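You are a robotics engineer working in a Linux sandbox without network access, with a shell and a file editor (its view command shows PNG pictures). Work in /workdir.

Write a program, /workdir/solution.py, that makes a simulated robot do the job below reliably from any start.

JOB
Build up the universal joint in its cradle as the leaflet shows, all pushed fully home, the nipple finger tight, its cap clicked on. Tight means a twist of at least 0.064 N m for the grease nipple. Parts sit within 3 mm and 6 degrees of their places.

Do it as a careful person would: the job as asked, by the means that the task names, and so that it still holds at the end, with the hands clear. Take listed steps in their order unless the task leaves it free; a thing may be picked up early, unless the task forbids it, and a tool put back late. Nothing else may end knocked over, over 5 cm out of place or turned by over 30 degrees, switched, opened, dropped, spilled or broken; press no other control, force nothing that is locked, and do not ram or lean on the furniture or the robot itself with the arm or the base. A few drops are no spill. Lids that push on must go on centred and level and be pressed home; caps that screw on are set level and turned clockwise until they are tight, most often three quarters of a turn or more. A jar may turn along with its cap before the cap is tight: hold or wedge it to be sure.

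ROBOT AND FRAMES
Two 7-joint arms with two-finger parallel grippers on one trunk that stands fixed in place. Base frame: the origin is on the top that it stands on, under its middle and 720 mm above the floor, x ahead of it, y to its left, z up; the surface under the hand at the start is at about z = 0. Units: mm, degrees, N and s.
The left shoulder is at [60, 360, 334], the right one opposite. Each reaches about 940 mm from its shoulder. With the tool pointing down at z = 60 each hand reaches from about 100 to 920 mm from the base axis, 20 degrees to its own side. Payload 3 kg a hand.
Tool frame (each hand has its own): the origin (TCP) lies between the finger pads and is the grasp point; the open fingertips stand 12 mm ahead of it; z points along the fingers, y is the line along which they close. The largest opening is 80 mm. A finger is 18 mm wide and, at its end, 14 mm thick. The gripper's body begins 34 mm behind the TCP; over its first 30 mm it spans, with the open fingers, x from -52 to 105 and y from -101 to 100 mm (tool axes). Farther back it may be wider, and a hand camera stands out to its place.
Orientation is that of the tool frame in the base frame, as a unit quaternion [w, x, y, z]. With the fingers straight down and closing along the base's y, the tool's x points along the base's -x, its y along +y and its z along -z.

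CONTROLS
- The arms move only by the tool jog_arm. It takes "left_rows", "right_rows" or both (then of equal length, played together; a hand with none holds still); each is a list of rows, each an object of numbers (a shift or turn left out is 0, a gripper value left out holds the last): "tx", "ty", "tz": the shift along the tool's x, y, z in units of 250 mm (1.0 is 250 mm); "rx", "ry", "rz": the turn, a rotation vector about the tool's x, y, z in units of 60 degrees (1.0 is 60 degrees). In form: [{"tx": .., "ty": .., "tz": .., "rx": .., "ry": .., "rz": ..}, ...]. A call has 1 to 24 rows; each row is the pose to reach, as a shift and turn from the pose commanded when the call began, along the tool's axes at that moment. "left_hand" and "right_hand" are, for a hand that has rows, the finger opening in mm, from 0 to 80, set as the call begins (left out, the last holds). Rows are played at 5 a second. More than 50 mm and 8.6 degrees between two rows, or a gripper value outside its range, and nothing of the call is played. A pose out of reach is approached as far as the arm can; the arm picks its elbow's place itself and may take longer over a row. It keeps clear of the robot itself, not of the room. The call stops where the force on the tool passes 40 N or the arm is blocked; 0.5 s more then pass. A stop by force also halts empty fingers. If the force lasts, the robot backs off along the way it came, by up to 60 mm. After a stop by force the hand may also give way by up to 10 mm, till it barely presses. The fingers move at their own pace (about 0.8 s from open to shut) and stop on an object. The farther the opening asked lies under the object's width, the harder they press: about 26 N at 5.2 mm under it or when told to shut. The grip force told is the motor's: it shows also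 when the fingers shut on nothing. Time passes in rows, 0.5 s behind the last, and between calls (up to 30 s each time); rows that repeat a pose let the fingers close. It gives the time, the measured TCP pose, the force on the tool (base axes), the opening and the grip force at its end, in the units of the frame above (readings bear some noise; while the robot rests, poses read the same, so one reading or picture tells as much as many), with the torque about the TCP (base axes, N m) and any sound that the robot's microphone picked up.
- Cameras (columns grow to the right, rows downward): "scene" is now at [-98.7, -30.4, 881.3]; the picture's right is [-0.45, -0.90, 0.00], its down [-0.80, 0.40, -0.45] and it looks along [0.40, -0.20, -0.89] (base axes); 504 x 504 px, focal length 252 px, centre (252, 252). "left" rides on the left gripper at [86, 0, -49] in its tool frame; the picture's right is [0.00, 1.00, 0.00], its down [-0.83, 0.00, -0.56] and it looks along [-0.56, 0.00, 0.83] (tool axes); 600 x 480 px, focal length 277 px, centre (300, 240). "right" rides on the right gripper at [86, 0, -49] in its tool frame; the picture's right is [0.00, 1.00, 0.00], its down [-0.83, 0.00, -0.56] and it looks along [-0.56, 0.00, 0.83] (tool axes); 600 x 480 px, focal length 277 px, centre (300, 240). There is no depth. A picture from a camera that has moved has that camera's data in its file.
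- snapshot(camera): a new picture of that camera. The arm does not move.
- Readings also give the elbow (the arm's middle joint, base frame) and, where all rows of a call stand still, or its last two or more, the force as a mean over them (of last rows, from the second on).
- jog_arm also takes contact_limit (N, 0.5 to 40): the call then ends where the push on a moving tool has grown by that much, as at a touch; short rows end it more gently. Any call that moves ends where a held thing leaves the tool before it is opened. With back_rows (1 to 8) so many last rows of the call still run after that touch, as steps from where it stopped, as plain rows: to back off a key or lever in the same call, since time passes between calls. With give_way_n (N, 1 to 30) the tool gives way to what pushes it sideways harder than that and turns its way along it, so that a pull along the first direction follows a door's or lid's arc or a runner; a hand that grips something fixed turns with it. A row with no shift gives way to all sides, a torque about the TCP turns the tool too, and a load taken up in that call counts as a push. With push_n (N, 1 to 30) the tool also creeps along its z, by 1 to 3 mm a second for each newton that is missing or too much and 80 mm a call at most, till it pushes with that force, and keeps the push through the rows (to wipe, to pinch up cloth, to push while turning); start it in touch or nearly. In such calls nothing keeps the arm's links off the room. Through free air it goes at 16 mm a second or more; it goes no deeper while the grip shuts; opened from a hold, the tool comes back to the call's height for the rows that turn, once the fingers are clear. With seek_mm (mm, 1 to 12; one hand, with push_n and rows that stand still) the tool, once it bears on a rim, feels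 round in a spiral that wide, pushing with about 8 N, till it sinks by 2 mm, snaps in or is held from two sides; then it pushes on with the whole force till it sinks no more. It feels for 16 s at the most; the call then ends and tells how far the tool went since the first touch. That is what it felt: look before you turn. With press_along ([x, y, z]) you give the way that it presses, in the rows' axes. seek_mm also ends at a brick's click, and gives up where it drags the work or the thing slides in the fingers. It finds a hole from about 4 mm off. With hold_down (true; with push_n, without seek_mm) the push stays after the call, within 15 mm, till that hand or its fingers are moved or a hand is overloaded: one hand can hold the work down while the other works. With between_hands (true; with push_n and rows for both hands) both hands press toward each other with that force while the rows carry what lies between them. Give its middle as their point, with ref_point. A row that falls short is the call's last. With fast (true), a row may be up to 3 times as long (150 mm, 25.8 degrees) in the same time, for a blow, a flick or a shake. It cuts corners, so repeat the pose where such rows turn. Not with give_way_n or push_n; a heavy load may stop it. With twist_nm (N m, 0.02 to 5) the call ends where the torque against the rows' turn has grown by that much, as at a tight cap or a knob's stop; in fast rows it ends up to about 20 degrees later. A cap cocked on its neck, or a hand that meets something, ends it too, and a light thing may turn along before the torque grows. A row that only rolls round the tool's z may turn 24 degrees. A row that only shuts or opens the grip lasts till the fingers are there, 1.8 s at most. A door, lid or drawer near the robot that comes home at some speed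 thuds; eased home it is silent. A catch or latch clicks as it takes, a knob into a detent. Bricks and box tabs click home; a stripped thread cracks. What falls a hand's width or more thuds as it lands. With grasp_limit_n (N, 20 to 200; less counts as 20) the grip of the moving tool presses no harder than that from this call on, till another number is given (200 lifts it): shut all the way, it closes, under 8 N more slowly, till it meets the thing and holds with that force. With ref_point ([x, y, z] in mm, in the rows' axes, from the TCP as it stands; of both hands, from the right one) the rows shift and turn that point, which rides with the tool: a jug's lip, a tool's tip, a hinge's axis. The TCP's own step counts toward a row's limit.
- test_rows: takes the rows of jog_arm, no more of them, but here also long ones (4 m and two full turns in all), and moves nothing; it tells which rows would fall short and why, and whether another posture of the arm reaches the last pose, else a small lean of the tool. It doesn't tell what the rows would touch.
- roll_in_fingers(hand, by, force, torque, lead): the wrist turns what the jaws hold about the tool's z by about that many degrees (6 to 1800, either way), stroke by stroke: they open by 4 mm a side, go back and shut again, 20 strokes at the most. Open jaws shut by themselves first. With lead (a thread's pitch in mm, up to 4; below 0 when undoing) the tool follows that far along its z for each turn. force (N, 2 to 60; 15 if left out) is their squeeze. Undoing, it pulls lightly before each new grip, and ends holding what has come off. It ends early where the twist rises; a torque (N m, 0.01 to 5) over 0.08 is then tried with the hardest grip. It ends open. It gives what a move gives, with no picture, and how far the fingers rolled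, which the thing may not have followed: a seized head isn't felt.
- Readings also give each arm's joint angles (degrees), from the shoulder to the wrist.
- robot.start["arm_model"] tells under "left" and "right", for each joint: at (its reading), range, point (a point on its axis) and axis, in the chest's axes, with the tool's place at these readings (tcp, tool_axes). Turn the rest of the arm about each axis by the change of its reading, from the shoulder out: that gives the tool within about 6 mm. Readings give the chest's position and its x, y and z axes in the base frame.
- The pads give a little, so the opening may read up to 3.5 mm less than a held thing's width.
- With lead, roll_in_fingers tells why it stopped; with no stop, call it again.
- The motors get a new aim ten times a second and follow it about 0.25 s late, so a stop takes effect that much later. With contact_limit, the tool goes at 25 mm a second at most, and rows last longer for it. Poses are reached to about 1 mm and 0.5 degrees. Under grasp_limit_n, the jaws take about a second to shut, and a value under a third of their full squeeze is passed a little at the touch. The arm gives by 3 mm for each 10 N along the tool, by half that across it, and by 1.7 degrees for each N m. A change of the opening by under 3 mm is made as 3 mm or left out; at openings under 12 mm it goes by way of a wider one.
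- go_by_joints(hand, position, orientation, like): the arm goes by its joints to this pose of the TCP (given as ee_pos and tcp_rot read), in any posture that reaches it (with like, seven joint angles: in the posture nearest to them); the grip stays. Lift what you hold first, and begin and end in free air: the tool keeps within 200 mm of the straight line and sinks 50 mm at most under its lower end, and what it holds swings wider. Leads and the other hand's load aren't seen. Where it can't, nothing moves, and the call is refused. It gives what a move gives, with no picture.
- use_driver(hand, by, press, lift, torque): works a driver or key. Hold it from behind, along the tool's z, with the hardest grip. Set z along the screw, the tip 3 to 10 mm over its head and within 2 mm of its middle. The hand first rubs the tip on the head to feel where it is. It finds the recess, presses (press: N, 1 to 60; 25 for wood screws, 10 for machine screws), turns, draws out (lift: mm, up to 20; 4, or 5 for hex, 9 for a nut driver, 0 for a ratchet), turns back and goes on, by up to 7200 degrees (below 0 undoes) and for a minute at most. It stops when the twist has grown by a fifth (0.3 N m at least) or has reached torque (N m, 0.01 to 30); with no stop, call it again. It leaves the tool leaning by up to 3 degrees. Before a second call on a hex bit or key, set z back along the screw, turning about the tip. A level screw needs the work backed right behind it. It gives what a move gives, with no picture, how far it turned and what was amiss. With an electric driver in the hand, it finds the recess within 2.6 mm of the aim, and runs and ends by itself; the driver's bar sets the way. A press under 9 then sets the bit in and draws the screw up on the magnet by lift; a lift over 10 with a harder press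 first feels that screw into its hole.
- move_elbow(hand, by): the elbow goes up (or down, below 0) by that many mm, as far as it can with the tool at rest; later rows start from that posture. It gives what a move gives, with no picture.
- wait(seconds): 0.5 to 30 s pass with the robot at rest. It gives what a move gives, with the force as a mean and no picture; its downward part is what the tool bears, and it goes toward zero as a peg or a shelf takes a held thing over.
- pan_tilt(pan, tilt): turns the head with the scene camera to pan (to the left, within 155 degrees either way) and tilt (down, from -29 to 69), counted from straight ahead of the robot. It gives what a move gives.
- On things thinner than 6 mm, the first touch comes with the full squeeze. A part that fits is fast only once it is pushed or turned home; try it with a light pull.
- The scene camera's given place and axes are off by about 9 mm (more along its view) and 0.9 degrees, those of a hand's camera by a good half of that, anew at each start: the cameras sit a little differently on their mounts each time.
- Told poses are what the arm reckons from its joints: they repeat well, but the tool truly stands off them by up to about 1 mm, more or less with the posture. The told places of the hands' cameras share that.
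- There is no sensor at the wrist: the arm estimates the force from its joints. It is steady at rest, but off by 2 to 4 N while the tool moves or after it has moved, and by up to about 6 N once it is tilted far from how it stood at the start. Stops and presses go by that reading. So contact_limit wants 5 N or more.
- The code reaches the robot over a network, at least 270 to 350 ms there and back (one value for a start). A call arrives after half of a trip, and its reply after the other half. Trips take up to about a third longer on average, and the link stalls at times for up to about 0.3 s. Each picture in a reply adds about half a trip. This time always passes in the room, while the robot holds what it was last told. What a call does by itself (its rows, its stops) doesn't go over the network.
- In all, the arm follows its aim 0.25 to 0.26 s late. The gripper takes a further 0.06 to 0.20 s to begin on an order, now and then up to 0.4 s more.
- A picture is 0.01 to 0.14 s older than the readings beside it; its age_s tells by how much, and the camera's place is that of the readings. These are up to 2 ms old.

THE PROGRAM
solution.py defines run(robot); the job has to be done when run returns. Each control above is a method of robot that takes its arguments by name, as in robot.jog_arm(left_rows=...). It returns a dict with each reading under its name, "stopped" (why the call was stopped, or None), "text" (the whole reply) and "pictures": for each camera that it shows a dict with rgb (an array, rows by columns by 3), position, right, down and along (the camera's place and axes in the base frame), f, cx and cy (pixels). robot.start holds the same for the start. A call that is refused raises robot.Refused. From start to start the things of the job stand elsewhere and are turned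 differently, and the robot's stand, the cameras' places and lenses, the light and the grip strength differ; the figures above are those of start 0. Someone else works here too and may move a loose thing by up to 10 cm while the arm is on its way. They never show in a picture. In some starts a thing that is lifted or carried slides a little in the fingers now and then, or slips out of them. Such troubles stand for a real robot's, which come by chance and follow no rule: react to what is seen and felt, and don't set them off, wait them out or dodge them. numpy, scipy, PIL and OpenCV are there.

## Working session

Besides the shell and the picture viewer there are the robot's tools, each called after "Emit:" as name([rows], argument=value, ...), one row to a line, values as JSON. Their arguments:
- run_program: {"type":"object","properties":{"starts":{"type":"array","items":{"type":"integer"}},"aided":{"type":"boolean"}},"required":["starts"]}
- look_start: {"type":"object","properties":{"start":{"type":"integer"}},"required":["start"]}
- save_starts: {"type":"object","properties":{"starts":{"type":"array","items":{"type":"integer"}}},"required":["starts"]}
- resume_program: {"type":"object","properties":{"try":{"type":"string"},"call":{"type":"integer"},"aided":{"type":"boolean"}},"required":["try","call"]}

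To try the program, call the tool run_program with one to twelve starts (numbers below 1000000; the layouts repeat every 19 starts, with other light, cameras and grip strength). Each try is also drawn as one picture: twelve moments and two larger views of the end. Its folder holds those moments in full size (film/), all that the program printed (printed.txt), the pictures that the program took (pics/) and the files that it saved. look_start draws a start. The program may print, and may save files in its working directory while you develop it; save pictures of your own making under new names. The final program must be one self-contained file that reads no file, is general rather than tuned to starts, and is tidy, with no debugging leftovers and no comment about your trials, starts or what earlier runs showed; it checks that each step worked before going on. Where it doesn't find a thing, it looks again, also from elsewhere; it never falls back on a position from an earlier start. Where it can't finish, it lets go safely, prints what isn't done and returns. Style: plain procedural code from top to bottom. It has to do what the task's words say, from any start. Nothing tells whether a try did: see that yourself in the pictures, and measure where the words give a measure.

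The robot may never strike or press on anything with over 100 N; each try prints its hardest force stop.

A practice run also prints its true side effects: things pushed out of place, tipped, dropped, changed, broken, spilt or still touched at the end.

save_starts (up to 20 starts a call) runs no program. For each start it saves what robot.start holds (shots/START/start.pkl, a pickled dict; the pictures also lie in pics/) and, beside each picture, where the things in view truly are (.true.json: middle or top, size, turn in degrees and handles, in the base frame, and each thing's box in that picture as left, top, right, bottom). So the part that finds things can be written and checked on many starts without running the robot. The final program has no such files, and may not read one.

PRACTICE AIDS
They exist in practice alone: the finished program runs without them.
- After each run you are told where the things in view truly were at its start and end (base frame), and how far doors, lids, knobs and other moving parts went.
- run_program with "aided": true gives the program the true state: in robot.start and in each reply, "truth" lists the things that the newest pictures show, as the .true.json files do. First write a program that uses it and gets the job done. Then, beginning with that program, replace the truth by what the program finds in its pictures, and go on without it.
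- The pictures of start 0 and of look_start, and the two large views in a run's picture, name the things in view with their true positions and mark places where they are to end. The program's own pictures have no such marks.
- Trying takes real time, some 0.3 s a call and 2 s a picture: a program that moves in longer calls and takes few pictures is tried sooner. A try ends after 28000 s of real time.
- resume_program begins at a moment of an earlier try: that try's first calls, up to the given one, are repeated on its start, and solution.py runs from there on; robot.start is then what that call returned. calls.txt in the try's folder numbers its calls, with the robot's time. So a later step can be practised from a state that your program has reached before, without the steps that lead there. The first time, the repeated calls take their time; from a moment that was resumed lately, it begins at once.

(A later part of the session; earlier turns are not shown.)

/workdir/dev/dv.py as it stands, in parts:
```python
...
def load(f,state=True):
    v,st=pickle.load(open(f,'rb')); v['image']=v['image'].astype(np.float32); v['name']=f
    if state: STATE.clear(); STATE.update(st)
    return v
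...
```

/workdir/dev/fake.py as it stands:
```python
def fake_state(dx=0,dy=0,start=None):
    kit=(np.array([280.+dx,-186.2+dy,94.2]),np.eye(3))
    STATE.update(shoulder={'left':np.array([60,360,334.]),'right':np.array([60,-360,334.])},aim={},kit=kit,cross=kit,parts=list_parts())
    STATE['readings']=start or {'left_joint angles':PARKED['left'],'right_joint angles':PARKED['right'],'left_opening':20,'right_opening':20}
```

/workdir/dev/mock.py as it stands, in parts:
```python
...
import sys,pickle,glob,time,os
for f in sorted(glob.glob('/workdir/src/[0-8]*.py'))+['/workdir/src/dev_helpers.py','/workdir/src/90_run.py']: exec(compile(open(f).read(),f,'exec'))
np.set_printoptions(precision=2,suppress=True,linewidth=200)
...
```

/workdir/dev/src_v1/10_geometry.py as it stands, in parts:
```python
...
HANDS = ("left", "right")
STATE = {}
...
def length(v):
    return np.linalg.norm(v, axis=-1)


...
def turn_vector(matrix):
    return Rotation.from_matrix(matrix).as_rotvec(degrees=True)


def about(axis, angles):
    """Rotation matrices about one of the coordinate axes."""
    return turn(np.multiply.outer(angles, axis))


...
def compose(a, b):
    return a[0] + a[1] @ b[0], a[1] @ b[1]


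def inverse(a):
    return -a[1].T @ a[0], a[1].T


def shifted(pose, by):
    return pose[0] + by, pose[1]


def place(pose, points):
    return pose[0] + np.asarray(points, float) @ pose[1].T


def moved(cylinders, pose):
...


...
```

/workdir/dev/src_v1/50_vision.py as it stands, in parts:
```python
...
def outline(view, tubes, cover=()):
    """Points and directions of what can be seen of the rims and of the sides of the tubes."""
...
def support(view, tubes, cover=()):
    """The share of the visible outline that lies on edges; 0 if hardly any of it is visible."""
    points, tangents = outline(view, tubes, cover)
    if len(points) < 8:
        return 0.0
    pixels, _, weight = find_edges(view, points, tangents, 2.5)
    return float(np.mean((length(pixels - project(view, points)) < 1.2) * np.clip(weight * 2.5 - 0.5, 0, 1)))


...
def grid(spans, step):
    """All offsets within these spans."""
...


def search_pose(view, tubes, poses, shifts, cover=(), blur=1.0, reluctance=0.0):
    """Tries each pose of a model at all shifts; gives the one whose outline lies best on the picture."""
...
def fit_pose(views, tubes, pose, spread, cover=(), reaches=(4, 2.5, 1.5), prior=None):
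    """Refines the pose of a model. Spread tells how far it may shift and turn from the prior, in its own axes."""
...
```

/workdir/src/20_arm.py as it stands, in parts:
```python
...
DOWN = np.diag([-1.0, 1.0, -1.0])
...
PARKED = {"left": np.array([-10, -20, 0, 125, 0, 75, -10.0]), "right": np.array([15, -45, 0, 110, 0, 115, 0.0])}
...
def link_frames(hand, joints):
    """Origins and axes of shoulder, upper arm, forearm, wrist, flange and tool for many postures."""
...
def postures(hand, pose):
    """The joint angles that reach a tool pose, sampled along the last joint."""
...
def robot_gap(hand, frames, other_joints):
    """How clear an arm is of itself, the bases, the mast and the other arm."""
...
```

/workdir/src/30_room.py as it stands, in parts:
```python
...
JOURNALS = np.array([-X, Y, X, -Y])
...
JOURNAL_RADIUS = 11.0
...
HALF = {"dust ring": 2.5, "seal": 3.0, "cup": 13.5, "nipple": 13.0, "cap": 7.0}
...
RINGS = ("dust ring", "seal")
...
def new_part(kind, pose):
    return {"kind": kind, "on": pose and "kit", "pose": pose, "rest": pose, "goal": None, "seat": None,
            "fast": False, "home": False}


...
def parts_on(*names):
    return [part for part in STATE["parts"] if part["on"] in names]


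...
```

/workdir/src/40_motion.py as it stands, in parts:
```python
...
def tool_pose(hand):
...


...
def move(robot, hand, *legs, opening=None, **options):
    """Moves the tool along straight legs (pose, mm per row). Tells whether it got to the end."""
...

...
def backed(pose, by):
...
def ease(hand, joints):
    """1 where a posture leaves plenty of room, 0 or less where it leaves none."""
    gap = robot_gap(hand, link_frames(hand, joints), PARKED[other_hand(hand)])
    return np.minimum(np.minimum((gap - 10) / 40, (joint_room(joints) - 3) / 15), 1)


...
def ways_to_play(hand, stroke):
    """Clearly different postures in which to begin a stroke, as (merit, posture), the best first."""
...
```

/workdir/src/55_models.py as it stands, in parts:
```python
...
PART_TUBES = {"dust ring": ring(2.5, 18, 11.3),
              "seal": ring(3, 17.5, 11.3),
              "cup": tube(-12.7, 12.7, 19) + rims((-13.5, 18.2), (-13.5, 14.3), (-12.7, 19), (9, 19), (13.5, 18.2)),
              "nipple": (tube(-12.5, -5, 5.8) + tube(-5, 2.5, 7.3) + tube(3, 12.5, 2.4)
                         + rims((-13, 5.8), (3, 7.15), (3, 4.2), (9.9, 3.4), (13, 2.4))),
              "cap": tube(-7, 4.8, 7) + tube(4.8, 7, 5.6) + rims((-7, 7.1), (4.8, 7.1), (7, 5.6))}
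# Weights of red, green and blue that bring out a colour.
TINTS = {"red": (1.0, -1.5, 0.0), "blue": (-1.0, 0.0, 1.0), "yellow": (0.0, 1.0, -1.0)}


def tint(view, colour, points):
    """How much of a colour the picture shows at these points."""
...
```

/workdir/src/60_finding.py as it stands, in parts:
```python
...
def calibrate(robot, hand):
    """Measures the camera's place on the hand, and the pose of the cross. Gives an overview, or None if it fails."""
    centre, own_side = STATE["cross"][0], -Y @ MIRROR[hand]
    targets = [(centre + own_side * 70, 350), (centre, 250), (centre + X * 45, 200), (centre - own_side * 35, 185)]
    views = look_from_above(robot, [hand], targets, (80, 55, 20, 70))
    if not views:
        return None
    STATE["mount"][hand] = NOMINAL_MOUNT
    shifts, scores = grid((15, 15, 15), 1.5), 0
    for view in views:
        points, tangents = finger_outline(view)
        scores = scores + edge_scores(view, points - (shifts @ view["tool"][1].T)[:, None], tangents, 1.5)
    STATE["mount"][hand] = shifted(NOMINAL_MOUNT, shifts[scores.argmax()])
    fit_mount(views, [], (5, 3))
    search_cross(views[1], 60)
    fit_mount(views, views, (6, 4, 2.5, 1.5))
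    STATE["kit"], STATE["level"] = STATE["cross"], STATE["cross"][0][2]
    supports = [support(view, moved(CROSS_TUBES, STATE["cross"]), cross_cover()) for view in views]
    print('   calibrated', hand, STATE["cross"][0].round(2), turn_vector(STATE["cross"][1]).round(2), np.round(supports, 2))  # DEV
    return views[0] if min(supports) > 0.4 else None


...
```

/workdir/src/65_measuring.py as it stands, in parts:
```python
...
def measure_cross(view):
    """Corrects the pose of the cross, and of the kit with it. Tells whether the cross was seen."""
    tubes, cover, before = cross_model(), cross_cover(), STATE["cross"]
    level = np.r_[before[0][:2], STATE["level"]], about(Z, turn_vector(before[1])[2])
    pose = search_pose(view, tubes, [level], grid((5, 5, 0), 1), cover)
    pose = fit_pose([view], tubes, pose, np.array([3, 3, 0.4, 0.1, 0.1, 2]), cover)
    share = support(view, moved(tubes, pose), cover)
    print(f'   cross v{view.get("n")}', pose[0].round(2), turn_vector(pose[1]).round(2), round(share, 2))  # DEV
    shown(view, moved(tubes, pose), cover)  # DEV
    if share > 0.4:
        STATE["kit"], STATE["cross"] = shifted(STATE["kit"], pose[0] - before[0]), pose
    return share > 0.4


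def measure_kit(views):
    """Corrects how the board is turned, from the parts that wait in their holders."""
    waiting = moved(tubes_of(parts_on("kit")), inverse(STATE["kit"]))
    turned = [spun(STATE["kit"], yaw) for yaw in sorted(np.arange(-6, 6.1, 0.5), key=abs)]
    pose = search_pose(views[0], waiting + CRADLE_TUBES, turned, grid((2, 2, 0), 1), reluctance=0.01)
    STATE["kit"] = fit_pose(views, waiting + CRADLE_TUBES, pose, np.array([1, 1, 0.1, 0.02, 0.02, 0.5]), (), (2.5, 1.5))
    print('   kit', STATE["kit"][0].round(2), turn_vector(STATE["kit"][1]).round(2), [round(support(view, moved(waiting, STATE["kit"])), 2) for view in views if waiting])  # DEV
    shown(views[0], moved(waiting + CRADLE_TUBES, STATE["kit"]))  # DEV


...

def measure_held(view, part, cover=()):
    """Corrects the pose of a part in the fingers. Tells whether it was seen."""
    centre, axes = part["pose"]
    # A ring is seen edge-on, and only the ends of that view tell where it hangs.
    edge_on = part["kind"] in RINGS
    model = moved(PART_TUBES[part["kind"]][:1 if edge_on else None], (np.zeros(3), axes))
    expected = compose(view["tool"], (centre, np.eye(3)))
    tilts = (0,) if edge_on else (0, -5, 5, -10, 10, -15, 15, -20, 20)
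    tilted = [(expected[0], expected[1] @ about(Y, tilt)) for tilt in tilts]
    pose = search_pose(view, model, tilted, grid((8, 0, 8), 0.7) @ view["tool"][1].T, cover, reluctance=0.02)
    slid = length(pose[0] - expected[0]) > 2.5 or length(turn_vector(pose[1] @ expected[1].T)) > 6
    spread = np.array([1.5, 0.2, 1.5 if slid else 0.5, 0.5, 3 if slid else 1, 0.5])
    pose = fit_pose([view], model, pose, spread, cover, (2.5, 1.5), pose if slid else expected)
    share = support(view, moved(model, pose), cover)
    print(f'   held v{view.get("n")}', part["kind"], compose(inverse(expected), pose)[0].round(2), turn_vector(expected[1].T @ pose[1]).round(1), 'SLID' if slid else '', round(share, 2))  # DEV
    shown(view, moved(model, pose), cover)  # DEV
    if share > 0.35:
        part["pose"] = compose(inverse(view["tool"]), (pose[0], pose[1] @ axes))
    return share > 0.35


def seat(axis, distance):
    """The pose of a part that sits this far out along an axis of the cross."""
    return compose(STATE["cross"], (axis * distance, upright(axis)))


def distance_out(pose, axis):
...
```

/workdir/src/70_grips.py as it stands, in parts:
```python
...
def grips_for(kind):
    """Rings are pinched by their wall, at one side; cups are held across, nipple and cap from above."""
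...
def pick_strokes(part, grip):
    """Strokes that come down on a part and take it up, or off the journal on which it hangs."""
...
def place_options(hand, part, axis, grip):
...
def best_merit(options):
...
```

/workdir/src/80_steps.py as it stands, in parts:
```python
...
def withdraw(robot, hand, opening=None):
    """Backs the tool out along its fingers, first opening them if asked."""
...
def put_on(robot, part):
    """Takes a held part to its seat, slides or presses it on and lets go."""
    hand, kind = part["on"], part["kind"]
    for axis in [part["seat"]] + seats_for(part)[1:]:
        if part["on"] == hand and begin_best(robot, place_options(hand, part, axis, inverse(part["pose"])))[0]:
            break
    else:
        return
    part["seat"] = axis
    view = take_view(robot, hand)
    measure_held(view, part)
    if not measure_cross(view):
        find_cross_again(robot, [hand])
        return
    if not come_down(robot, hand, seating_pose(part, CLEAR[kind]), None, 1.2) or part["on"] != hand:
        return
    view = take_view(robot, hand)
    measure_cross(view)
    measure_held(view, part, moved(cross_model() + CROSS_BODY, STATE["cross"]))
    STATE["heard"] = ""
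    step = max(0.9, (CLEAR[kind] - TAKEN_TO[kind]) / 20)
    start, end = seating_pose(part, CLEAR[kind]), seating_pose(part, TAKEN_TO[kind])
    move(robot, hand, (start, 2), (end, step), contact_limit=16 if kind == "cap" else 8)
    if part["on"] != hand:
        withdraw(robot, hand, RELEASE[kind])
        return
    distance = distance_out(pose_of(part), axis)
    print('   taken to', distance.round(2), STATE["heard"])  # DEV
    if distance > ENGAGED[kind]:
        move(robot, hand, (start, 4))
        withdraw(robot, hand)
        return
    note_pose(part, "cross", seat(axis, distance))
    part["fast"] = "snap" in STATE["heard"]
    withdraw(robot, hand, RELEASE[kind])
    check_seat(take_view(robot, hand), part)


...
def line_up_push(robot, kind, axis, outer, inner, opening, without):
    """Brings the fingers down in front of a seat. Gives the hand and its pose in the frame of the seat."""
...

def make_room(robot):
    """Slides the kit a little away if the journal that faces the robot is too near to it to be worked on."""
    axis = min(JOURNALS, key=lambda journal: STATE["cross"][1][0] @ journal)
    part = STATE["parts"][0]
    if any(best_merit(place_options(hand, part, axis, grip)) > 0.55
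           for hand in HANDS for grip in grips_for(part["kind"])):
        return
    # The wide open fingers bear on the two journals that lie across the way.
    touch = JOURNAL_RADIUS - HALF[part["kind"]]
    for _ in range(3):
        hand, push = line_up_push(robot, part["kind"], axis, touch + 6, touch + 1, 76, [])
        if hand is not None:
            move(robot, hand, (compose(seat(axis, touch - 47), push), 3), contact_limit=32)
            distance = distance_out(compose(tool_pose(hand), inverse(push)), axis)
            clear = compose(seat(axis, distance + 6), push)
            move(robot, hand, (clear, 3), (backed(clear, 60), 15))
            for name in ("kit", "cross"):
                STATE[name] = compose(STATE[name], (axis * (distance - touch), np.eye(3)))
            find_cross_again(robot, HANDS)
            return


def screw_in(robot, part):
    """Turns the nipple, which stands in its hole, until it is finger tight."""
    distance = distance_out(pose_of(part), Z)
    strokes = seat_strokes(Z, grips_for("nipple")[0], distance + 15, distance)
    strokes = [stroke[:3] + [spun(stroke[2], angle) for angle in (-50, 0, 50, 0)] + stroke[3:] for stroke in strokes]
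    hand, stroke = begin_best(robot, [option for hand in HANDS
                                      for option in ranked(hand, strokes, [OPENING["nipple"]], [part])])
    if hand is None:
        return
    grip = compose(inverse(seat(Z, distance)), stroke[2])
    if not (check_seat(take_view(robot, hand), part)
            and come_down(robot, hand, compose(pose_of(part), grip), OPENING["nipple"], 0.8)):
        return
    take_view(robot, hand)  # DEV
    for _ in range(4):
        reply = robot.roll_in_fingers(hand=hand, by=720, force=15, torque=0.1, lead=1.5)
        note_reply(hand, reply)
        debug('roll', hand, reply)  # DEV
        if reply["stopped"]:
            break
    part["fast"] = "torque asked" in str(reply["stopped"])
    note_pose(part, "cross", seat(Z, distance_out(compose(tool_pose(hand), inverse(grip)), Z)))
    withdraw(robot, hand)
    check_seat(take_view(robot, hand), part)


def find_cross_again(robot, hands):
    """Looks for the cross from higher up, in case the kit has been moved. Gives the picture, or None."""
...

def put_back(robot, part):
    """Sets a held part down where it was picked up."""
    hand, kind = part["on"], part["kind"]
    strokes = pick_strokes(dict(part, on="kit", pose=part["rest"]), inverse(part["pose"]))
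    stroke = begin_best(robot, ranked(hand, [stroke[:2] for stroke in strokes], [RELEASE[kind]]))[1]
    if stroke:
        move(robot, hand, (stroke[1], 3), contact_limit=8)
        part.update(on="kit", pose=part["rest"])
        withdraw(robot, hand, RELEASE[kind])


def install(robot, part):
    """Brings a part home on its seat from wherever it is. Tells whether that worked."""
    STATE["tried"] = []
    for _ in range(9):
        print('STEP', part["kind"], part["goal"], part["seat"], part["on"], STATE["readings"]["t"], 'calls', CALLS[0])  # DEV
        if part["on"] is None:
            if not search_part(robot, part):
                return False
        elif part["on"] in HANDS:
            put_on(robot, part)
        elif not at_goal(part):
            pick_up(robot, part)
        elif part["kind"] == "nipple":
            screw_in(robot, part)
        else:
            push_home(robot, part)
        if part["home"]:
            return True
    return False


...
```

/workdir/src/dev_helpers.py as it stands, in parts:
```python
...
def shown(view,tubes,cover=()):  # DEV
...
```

```bash
cd /workdir; grep -v test_rows runs/019_start3/calls.txt | cut -c1-250 | tail -n 12; tail -n 3 runs/019_start3/calls.txt | cut -c1-200;  cat > /tmp/t.py <<'EOF'
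exec(open('/workdir/dev/dv.py').read())
fake_state(50,0)
for yaw in (0,90,180,270):
    R0=about(Z,yaw)@DOWN
    S=[(np.array([380,-300,260.]),R0),(np.array([380,-300,100.]),R0),(np.array([300,-300,100.]),R0)]
    print(ways_to_play('right',S))
    for p in S:
        Q=postures('right',p); g=robot_gap('right',link_frames('right',Q),PARKED['left']); e=ease('right',Q); print(len(Q),g.max(),e.max(),Q[e.argmax()])
EOF
python3 /tmp/t.py
```

```text
3 4.6 s go_by_joints
4 7.0 s go_by_joints
25 16.7 s go_by_joints
26 19.2 s go_by_joints
27 21.8 s go_by_joints
28 24.3 s go_by_joints
49 33.5 s go_by_joints
70 43.1 s go_by_joints
91 51.7 s go_by_joints
92 53.4 s go_by_joints
93 55.6 s go_by_joints
94 58.1 s go_by_joints
92 53.4 s go_by_joints
93 55.6 s go_by_joints
94 58.1 s go_by_joints
[]
79 144.4320526123047 0.9275501161700428 [-98.5   82.05 116.01 157.09 -62.98  92.39  61.  ]
118 135.37431942337128 0.5453598022460937 [-98.18  87.62  84.69 161.64 -94.3   86.07  63.5 ]
52 60.823351804157795 0.5092139863633937 [ -37.51   12.02   60.06  154.03  151.68  -22.36 -131.5 ]
[]
79 144.4320526123047 0.9275501161700428 [-98.5   82.05 116.01 157.09 -62.98  92.39 -29.  ]
104 151.00622398602084 0.5453598022460937 [-98.18  87.62  84.69 161.64 -94.3   86.07 -26.5 ]
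54 76.38509548634505 0.519013207723009 [  64.29   11.67  -58.45  153.86 -152.87  -22.21   71.  ]
[]
65 144.4320526123047 0.9275501161700428 [ -98.5    82.05  116.01  157.09  -62.98   92.39 -119.  ]
108 191.08120811646893 0.5453598022460937 [ -98.18   87.62   84.69  161.64  -94.3    86.07 -116.5 ]
74 107.5848388671875 0.519013207723009 [  64.29   11.67  -58.45  153.86 -152.87  -22.21  -19.  ]
[]
51 144.4320526123047 0.9141260131176054 [ 120.72   80.19 -116.3   157.26   62.05   90.66   51.  ]
94 144.9553149005149 0.5181529998779297 [117.07  57.74 -86.46 161.83  82.12  58.43  48.5 ]
74 67.49285698088076 0.519013207723009 [  64.29   11.67  -58.45  153.86 -152.87  -22.21 -109.  ]
```

```bash
cd /workdir; python3 - <<'EOF'
def sub(p,a,b,n=1):
    s=open(p).read(); assert s.count(a)>=1,(p,a); open(p,'w').write(s.replace(a,b))
M='/workdir/src/40_motion.py'; V='/workdir/src/50_vision.py'; MO='/workdir/src/55_models.py'; F='/workdir/src/60_finding.py'; S='/workdir/src/80_steps.py'; U='/workdir/src/90_run.py'; ME='/workdir/src/65_measuring.py'
sub(M,'(gap - 10) / 40','(gap - 20) / 30')
sub(V,'''    if len(points) < 8:
        return 0.0''','''    if len(points) < 5:
        return 0.0''')
sub(MO,'''"yellow": (0.0, 1.0, -1.0)}
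''','''"yellow": (0.0, 1.0, -1.0)}
COLOUR = {"dust ring": "yellow", "seal": "red", "nipple": "yellow", "cap": "yellow"}
''')
sub(F,'''    STATE["kit"], STATE["level"] = STATE["cross"], STATE["cross"][0][2]
''','''    # Each arm is a little off in its own way, so the kit is put halfway between what the two have measured.
    STATE["kit"] = (STATE["cross"][0] + (STATE["cross"][0] if hand == "right" else centre)) / 2, STATE["cross"][1]
''')
s=open(ME).read()
s=s.replace('''    level = np.r_[before[0][:2], STATE["level"]], about(Z, turn_vector(before[1])[2])
    pose = search_pose(view, tubes, [level], grid((5, 5, 0), 1), cover)
    pose = fit_pose([view], tubes, pose, np.array([3, 3, 0.4, 0.1, 0.1, 2]), cover)
''','''    level = np.r_[before[0][:2], STATE["kit"][0][2]], about(Z, turn_vector(before[1])[2])
    pose = search_pose(view, tubes, [level], grid((5, 5, 1), 1), cover)
    pose = fit_pose([view], tubes, pose, np.array([3, 3, 0.5, 0.1, 0.1, 2]), cover, (4, 2.5, 2, 1.5))
''')
s=s.replace('shifted(STATE["kit"], pose[0] - before[0]), pose','shifted(STATE["kit"], (pose[0] - before[0]) * [1, 1, 0]), pose')
s=s.replace('np.array([1, 1, 0.1, 0.02, 0.02, 0.5])','np.array([1, 1, 0.01, 0.01, 0.01, 0.5])')
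i=s.index('def measure_held'); j=s.index('def seat(')
s=s[:i]+'''def measure_held_ring(view, part):
    """A held ring is seen edge-on. Its far end stands out; its near end is only used once it is known to have slid."""
    centre, axes = part["pose"]
    model = moved(PART_TUBES[part["kind"]][:1], (np.zeros(3), axes))
    expected = compose(view["tool"], (centre, np.eye(3)))
    near_end = moved([((12, 0, -8), Y, 9, 13, 0)], view["tool"])
    shifts = grid((8, 0, 9), 0.5)
    for likely in (length(shifts) == 0, abs(shifts[:, 0]) < 1.2 + 0.35 * shifts[:, 2], length(shifts) < 9):
        pose = search_pose(view, model, [expected], shifts[likely] @ view["tool"][1].T, reluctance=0.01)
        pose = fit_pose([view], model, pose, np.array([0.5, 0.01, 0.5, 0.01, 0.01, 0.01]), near_end, (2.5, 1.5))
        end = outline(view, moved(model, pose), near_end)[0]
        inside, outside = (tint(view, COLOUR[part["kind"]], end + (pose[0] - end) * by) for by in (0.05, -0.05))
        share = support(view, moved(model, pose), near_end)
        print(f'   held v{view.get("n")}', part["kind"], likely.sum(), compose(inverse(expected), pose)[0].round(2), round(share, 2), np.round([inside.mean(), outside.mean()], 2))  # DEV
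        if share > 0.6 and np.median(inside - outside) > 0.04:
            shown(view, moved(model, pose))  # DEV
            part["pose"] = place(inverse(view["tool"]), pose[0]), axes
            return True
    return False


def measure_held(view, part, cover=()):
    """Corrects the pose of a part in the fingers, where it may have slid or swung. Tells whether it was seen."""
    if part["kind"] in RINGS:
        return measure_held_ring(view, part)
    centre, axes = part["pose"]
    model = moved(PART_TUBES[part["kind"]], (np.zeros(3), axes))
    expected = compose(view["tool"], (centre, np.eye(3)))
    tilted = [(expected[0], expected[1] @ about(Y, tilt)) for tilt in sorted(range(-20, 21, 5), key=abs)]
    pose = search_pose(view, model, tilted, grid((8, 0, 8), 0.7) @ view["tool"][1].T, cover, reluctance=0.02)
    slid = length(pose[0] - expected[0]) > 2.5 or length(turn_vector(pose[1] @ expected[1].T)) > 6
    spread = np.array([1.5, 0.2, 1.5 if slid else 0.5, 0.5, 3 if slid else 1, 0.5])
    pose = fit_pose([view], model, pose, spread, cover, (2.5, 1.5), pose if slid else expected)
    share = support(view, moved(model, pose), cover)
    print(f'   held v{view.get("n")}', part["kind"], compose(inverse(expected), pose)[0].round(2), turn_vector(expected[1].T @ pose[1]).round(1), 'SLID' if slid else '', round(share, 2))  # DEV
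    shown(view, moved(model, pose), cover)  # DEV
    if share > 0.35:
        part["pose"] = compose(inverse(view["tool"]), (pose[0], pose[1] @ axes))
    return share > 0.35


'''+s[j:]
open(ME,'w').write(s)
s=open(S).read()
i=s.index('def make_room'); j=s.index('def screw_in')
s=s[:i]+'''def slide_kit(robot, axis, by):
    """Slides the kit away from the end of a journal, with open fingers that bear on the two journals across it."""
    touch = JOURNAL_RADIUS - HALF["seal"]
    for _ in range(3):
        hand, push = line_up_push(robot, "seal", axis, touch + 6, touch + 1, 76, [])
        if hand is not None:
            move(robot, hand, (compose(seat(axis, touch - by), push), 3), contact_limit=32)
            distance = distance_out(compose(tool_pose(hand), inverse(push)), axis)
            clear = compose(seat(axis, distance + 6), push)
            move(robot, hand, (clear, 3), (backed(clear, 60), 15))
            for name in ("kit", "cross"):
                STATE[name] = compose(STATE[name], (axis * (distance + 2 - touch), np.eye(3)))
            find_cross_again(robot, HANDS)
            return


def make_room(robot):
    """Slides the kit by less than 5 cm if it stands so near the base of an arm that a journal is hard to reach."""
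    centre, axes = STATE["cross"]
    facing = min(JOURNALS, key=lambda axis: axes[0] @ axis)
    part = STATE["parts"][0]
    if all(best_merit(place_options(hand, part, facing, grip)) < 0.5 for hand in HANDS for grip in grips_for("seal")):
        slide_kit(robot, facing, 44)
        slide_kit(robot, max(JOURNALS, key=lambda axis: centre[1] * axes[1] @ axis), 25)


'''+s[j:]
s=s.replace('''            break
    else:
        return
    part["seat"] = axis
''','''            break
    else:
        put_back(robot, part)
        return
    part["seat"] = axis
''')
s=s.replace('''        move(robot, hand, (start, 4))
        withdraw(robot, hand)
        return
''','''        move(robot, hand, (start, 4))
        withdraw(robot, hand)
        part["misses"] += 1
        if part["misses"] % 2 == 0:
            put_back(robot, part)
        return
''')
s=s.replace('''    hand, kind = part["on"], part["kind"]
    strokes = pick_strokes(dict(''','''    hand, kind = part["on"], part["kind"]
    if hand not in HANDS:
        return
    strokes = pick_strokes(dict(''')
s=s.replace('for _ in range(9):','for _ in range(14):')
open(S,'w').write(s)
sub('/workdir/src/30_room.py','"fast": False, "home": False}','"misses": 0, "fast": False, "home": False}')
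EOF
cat > dev/t_held.py <<'EOF'
exec(open('/workdir/dev/dv.py').read())
for f in ('017_start3/v010','018_start3/v010','018_start3/v011','018_start4/v012','018_start4/v013','018_start4/v014','018_start4/v015'):
    v=load('/workdir/runs/'+f+'.pkl'); v.pop('n'); p=parts_on(*HANDS)[0]; print(f)
    for d in ((0,0,0),(0,0,-4),(1,0,-6),(1.5,0,0),(-3,0,0))[:1 if '017' in f else 9]:
        p['pose']=(np.array([21.6,0,5.])+d,p['pose'][1]); ok=measure_held(v,p); print('     ',d,ok,p['pose'][0])
    measure_cross(v)
EOF
python3 dev/t_held.py
```

```text
017_start3/v010
   held vNone dust ring 1 [ 0.04 -0.    0.03] 0.0 [0.09 0.09]
   held vNone dust ring 223 [-0.24  0.   -3.2 ] 1.0 [0.18 0.09]
      (0, 0, 0) True [21.36  0.    1.8 ]
   cross vNone [ 330.62 -185.25   93.78] [ 0.03 -0.02  0.18] 0.78
018_start3/v010
   held vNone dust ring 1 [-0.01  0.   -0.01] 1.0 [0.19 0.09]
      (0, 0, 0) True [21.59  0.    4.99]
   held vNone dust ring 1 [ 0.26 -0.    0.22] 0.02 [0.22 0.2 ]
   held vNone dust ring 223 [-1.13  0.    5.4 ] 1.0 [0.2  0.09]
      (0, 0, -4) True [20.47  0.    6.4 ]
   held vNone dust ring 1 [-0.01  0.   -0.01] 0.0 [0.22 0.21]
   held vNone dust ring 223 [-2.13  0.    7.4 ] 1.0 [0.2  0.09]
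      (1, 0, -6) True [20.47  0.    6.4 ]
   held vNone dust ring 1 [-0.03  0.   -0.02] 0.05 [0.09 0.09]
   held vNone dust ring 223 [-1.97  0.    0.62] 1.0 [0.19 0.09]
      (1.5, 0, 0) True [21.13  0.    5.62]
   held vNone dust ring 1 [ 0.23 -0.    0.19] 0.45 [0.22 0.2 ]
   held vNone dust ring 223 [1.42 0.   1.93] 1.0 [0.2  0.09]
      (-3, 0, 0) True [20.02  0.    6.93]
   cross vNone [ 330.7  -185.01   93.69] [ 0.03 -0.   -0.02] 0.69
018_start3/v011
   held vNone dust ring 1 [-0.02  0.   -0.01] 1.0 [0.19 0.1 ]
      (0, 0, 0) True [21.58  0.    4.99]
   held vNone dust ring 1 [ 0.36 -0.    0.31] 0.57 [0.22 0.19]
   held vNone dust ring 223 [-0.91 -0.    5.08] 1.0 [0.19 0.1 ]
      (0, 0, -4) True [20.69 -0.    6.08]
   held vNone dust ring 1 [-0.03  0.   -0.03] 0.0 [0.22 0.21]
   held vNone dust ring 223 [-1.91 -0.    7.08] 1.0 [0.19 0.1 ]
      (1, 0, -6) True [20.69 -0.    6.08]
   held vNone dust ring 1 [-0.13  0.   -0.1 ] 0.25 [0.1 0.1]
   held vNone dust ring 223 [-1.3   0.   -0.24] 1.0 [0.19 0.1 ]
      (1.5, 0, 0) True [21.8   0.    4.76]
   held vNone dust ring 1 [ 0.25 -0.    0.21] 0.62 [0.22 0.19]
   held vNone dust ring 223 [ 1.64 -0.    1.62] 1.0 [0.19 0.1 ]
      (-3, 0, 0) True [20.24 -0.    6.62]
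   cross vNone [ 330.69 -185.92   93.74] [0.03 0.09 0.4 ] 0.66
018_start4/v012
   held vNone dust ring 1 [-0.03 -0.   -0.03] 1.0 [0.2  0.07]
      (0, 0, 0) True [21.57 -0.    4.97]
   held vNone dust ring 1 [-0.09 -0.   -0.08] 0.07 [0.21 0.21]
   held vNone dust ring 223 [-0.47  0.    4.52] 1.0 [0.2  0.07]
      (0, 0, -4) True [21.13  0.    5.52]
   held vNone dust ring 1 [0.01 0.   0.01] 0.04 [0.21 0.21]
   held vNone dust ring 223 [-1.47  0.    6.52] 1.0 [0.2  0.07]
      (1, 0, -6) True [21.13  0.    5.52]
   held vNone dust ring 1 [-0.34 -0.   -0.27] 0.97 [0.12 0.07]
      (1.5, 0, 0) True [22.76 -0.    4.73]
   held vNone dust ring 1 [0.29 0.   0.25] 0.43 [0.21 0.21]
   held vNone dust ring 223 [1.64 0.   1.61] 1.0 [0.2  0.07]
      (-3, 0, 0) True [20.24  0.    6.61]
   cross vNone [ 320.53 -337.06   94.71] [ 0.02  0.02 -0.03] 0.6
018_start4/v013
   held vNone dust ring 1 [-0.03 -0.   -0.02] 1.0 [0.21 0.08]
      (0, 0, 0) True [21.57 -0.    4.98]
   held vNone dust ring 1 [-0.04 -0.   -0.04] 0.0 [0.22 0.22]
   held vNone dust ring 223 [-0.92  0.    5.07] 1.0 [0.21 0.08]
      (0, 0, -4) True [20.68  0.    6.07]
   held vNone dust ring 1 [-0.02 -0.   -0.02] 0.01 [0.22 0.22]
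   held vNone dust ring 223 [-1.92  0.    7.07] 1.0 [0.21 0.08]
      (1, 0, -6) True [20.68  0.    6.07]
   held vNone dust ring 1 [-0.13 -0.   -0.1 ] 0.01 [0.1  0.08]
   held vNone dust ring 223 [ 0.05  0.   -1.96] 1.0 [0.21 0.08]
      (1.5, 0, 0) True [23.15  0.    3.04]
   held vNone dust ring 1 [0.03 0.   0.03] 0.0 [0.22 0.22]
   held vNone dust ring 223 [1.64 0.   1.62] 1.0 [0.21 0.08]
      (-3, 0, 0) True [20.24  0.    6.62]
   cross vNone [ 320.54 -337.05   94.67] [ 0.01 -0.03 -0.01] 0.62
018_start4/v014
   held vNone dust ring 1 [-0.01 -0.   -0.01] 1.0 [0.18 0.04]
      (0, 0, 0) True [21.59 -0.    4.99]
   held vNone dust ring 1 [-0.08 -0.   -0.07] 0.14 [0.21 0.19]
   held vNone dust ring 223 [-4.04 -0.    8.97] 1.0 [0.19 0.04]
      (0, 0, -4) True [17.56 -0.    9.97]
   held vNone dust ring 1 [0. 0. 0.] 0.18 [0.2  0.19]
   held vNone dust ring 223 [ 1.98 -0.    8.48] 1.0 [0.04 0.05]
   held vNone dust ring 983 [ 1.98 -0.    8.48] 1.0 [0.04 0.05]
      (1, 0, -6) False [22.6  0.  -1. ]
   held vNone dust ring 1 [-0.15 -0.   -0.12] 1.0 [0.05 0.04]
   held vNone dust ring 223 [1.06 0.   3.05] 1.0 [0.04 0.05]
   held vNone dust ring 983 [-5.99  0.    5.51] 1.0 [0.19 0.04]
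      (1.5, 0, 0) True [17.11  0.   10.51]
   held vNone dust ring 1 [-0.02 -0.   -0.02] 0.0 [0.22 0.2 ]
   held vNone dust ring 223 [-1.49  0.    5.51] 1.0 [0.19 0.04]
      (-3, 0, 0) True [17.11  0.   10.51]
   cross vNone [ 321.18 -337.86   94.41] [-0.06 -0.03 -1.06] 0.61
018_start4/v015
   held vNone dust ring 1 [-0.01 -0.   -0.01] 1.0 [0.19 0.05]
      (0, 0, 0) True [21.59 -0.    4.99]
   held vNone dust ring 1 [0.02 0.   0.02] 0.18 [0.22 0.2 ]
   held vNone dust ring 223 [-4.04 -0.    8.97] 1.0 [0.2  0.05]
      (0, 0, -4) True [17.56 -0.    9.97]
   held vNone dust ring 1 [0.2  0.   0.18] 0.12 [0.21 0.19]
   held vNone dust ring 223 [-0.46  0.    9.03] 1.0 [0.05 0.06]
   held vNone dust ring 983 [-0.02 -0.    8.49] 1.0 [0.05 0.06]
      (1, 0, -6) False [22.6  0.  -1. ]
   held vNone dust ring 1 [0.03 0.   0.02] 0.22 [0.05 0.05]
   held vNone dust ring 223 [-0.52 -0.    2.49] 1.0 [0.05 0.06]
   held vNone dust ring 983 [-6.43  0.    6.05] 1.0 [0.2  0.05]
      (1.5, 0, 0) True [16.67  0.   11.05]
   held vNone dust ring 1 [-0.06 -0.   -0.05] 0.0 [0.22 0.21]
   held vNone dust ring 223 [-1.93  0.    6.05] 1.0 [0.2  0.05]
      (-3, 0, 0) True [16.67  0.   11.05]
   cross vNone [ 320.97 -337.41   94.74] [ 0.04 -0.04 -0.42] 0.66
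```

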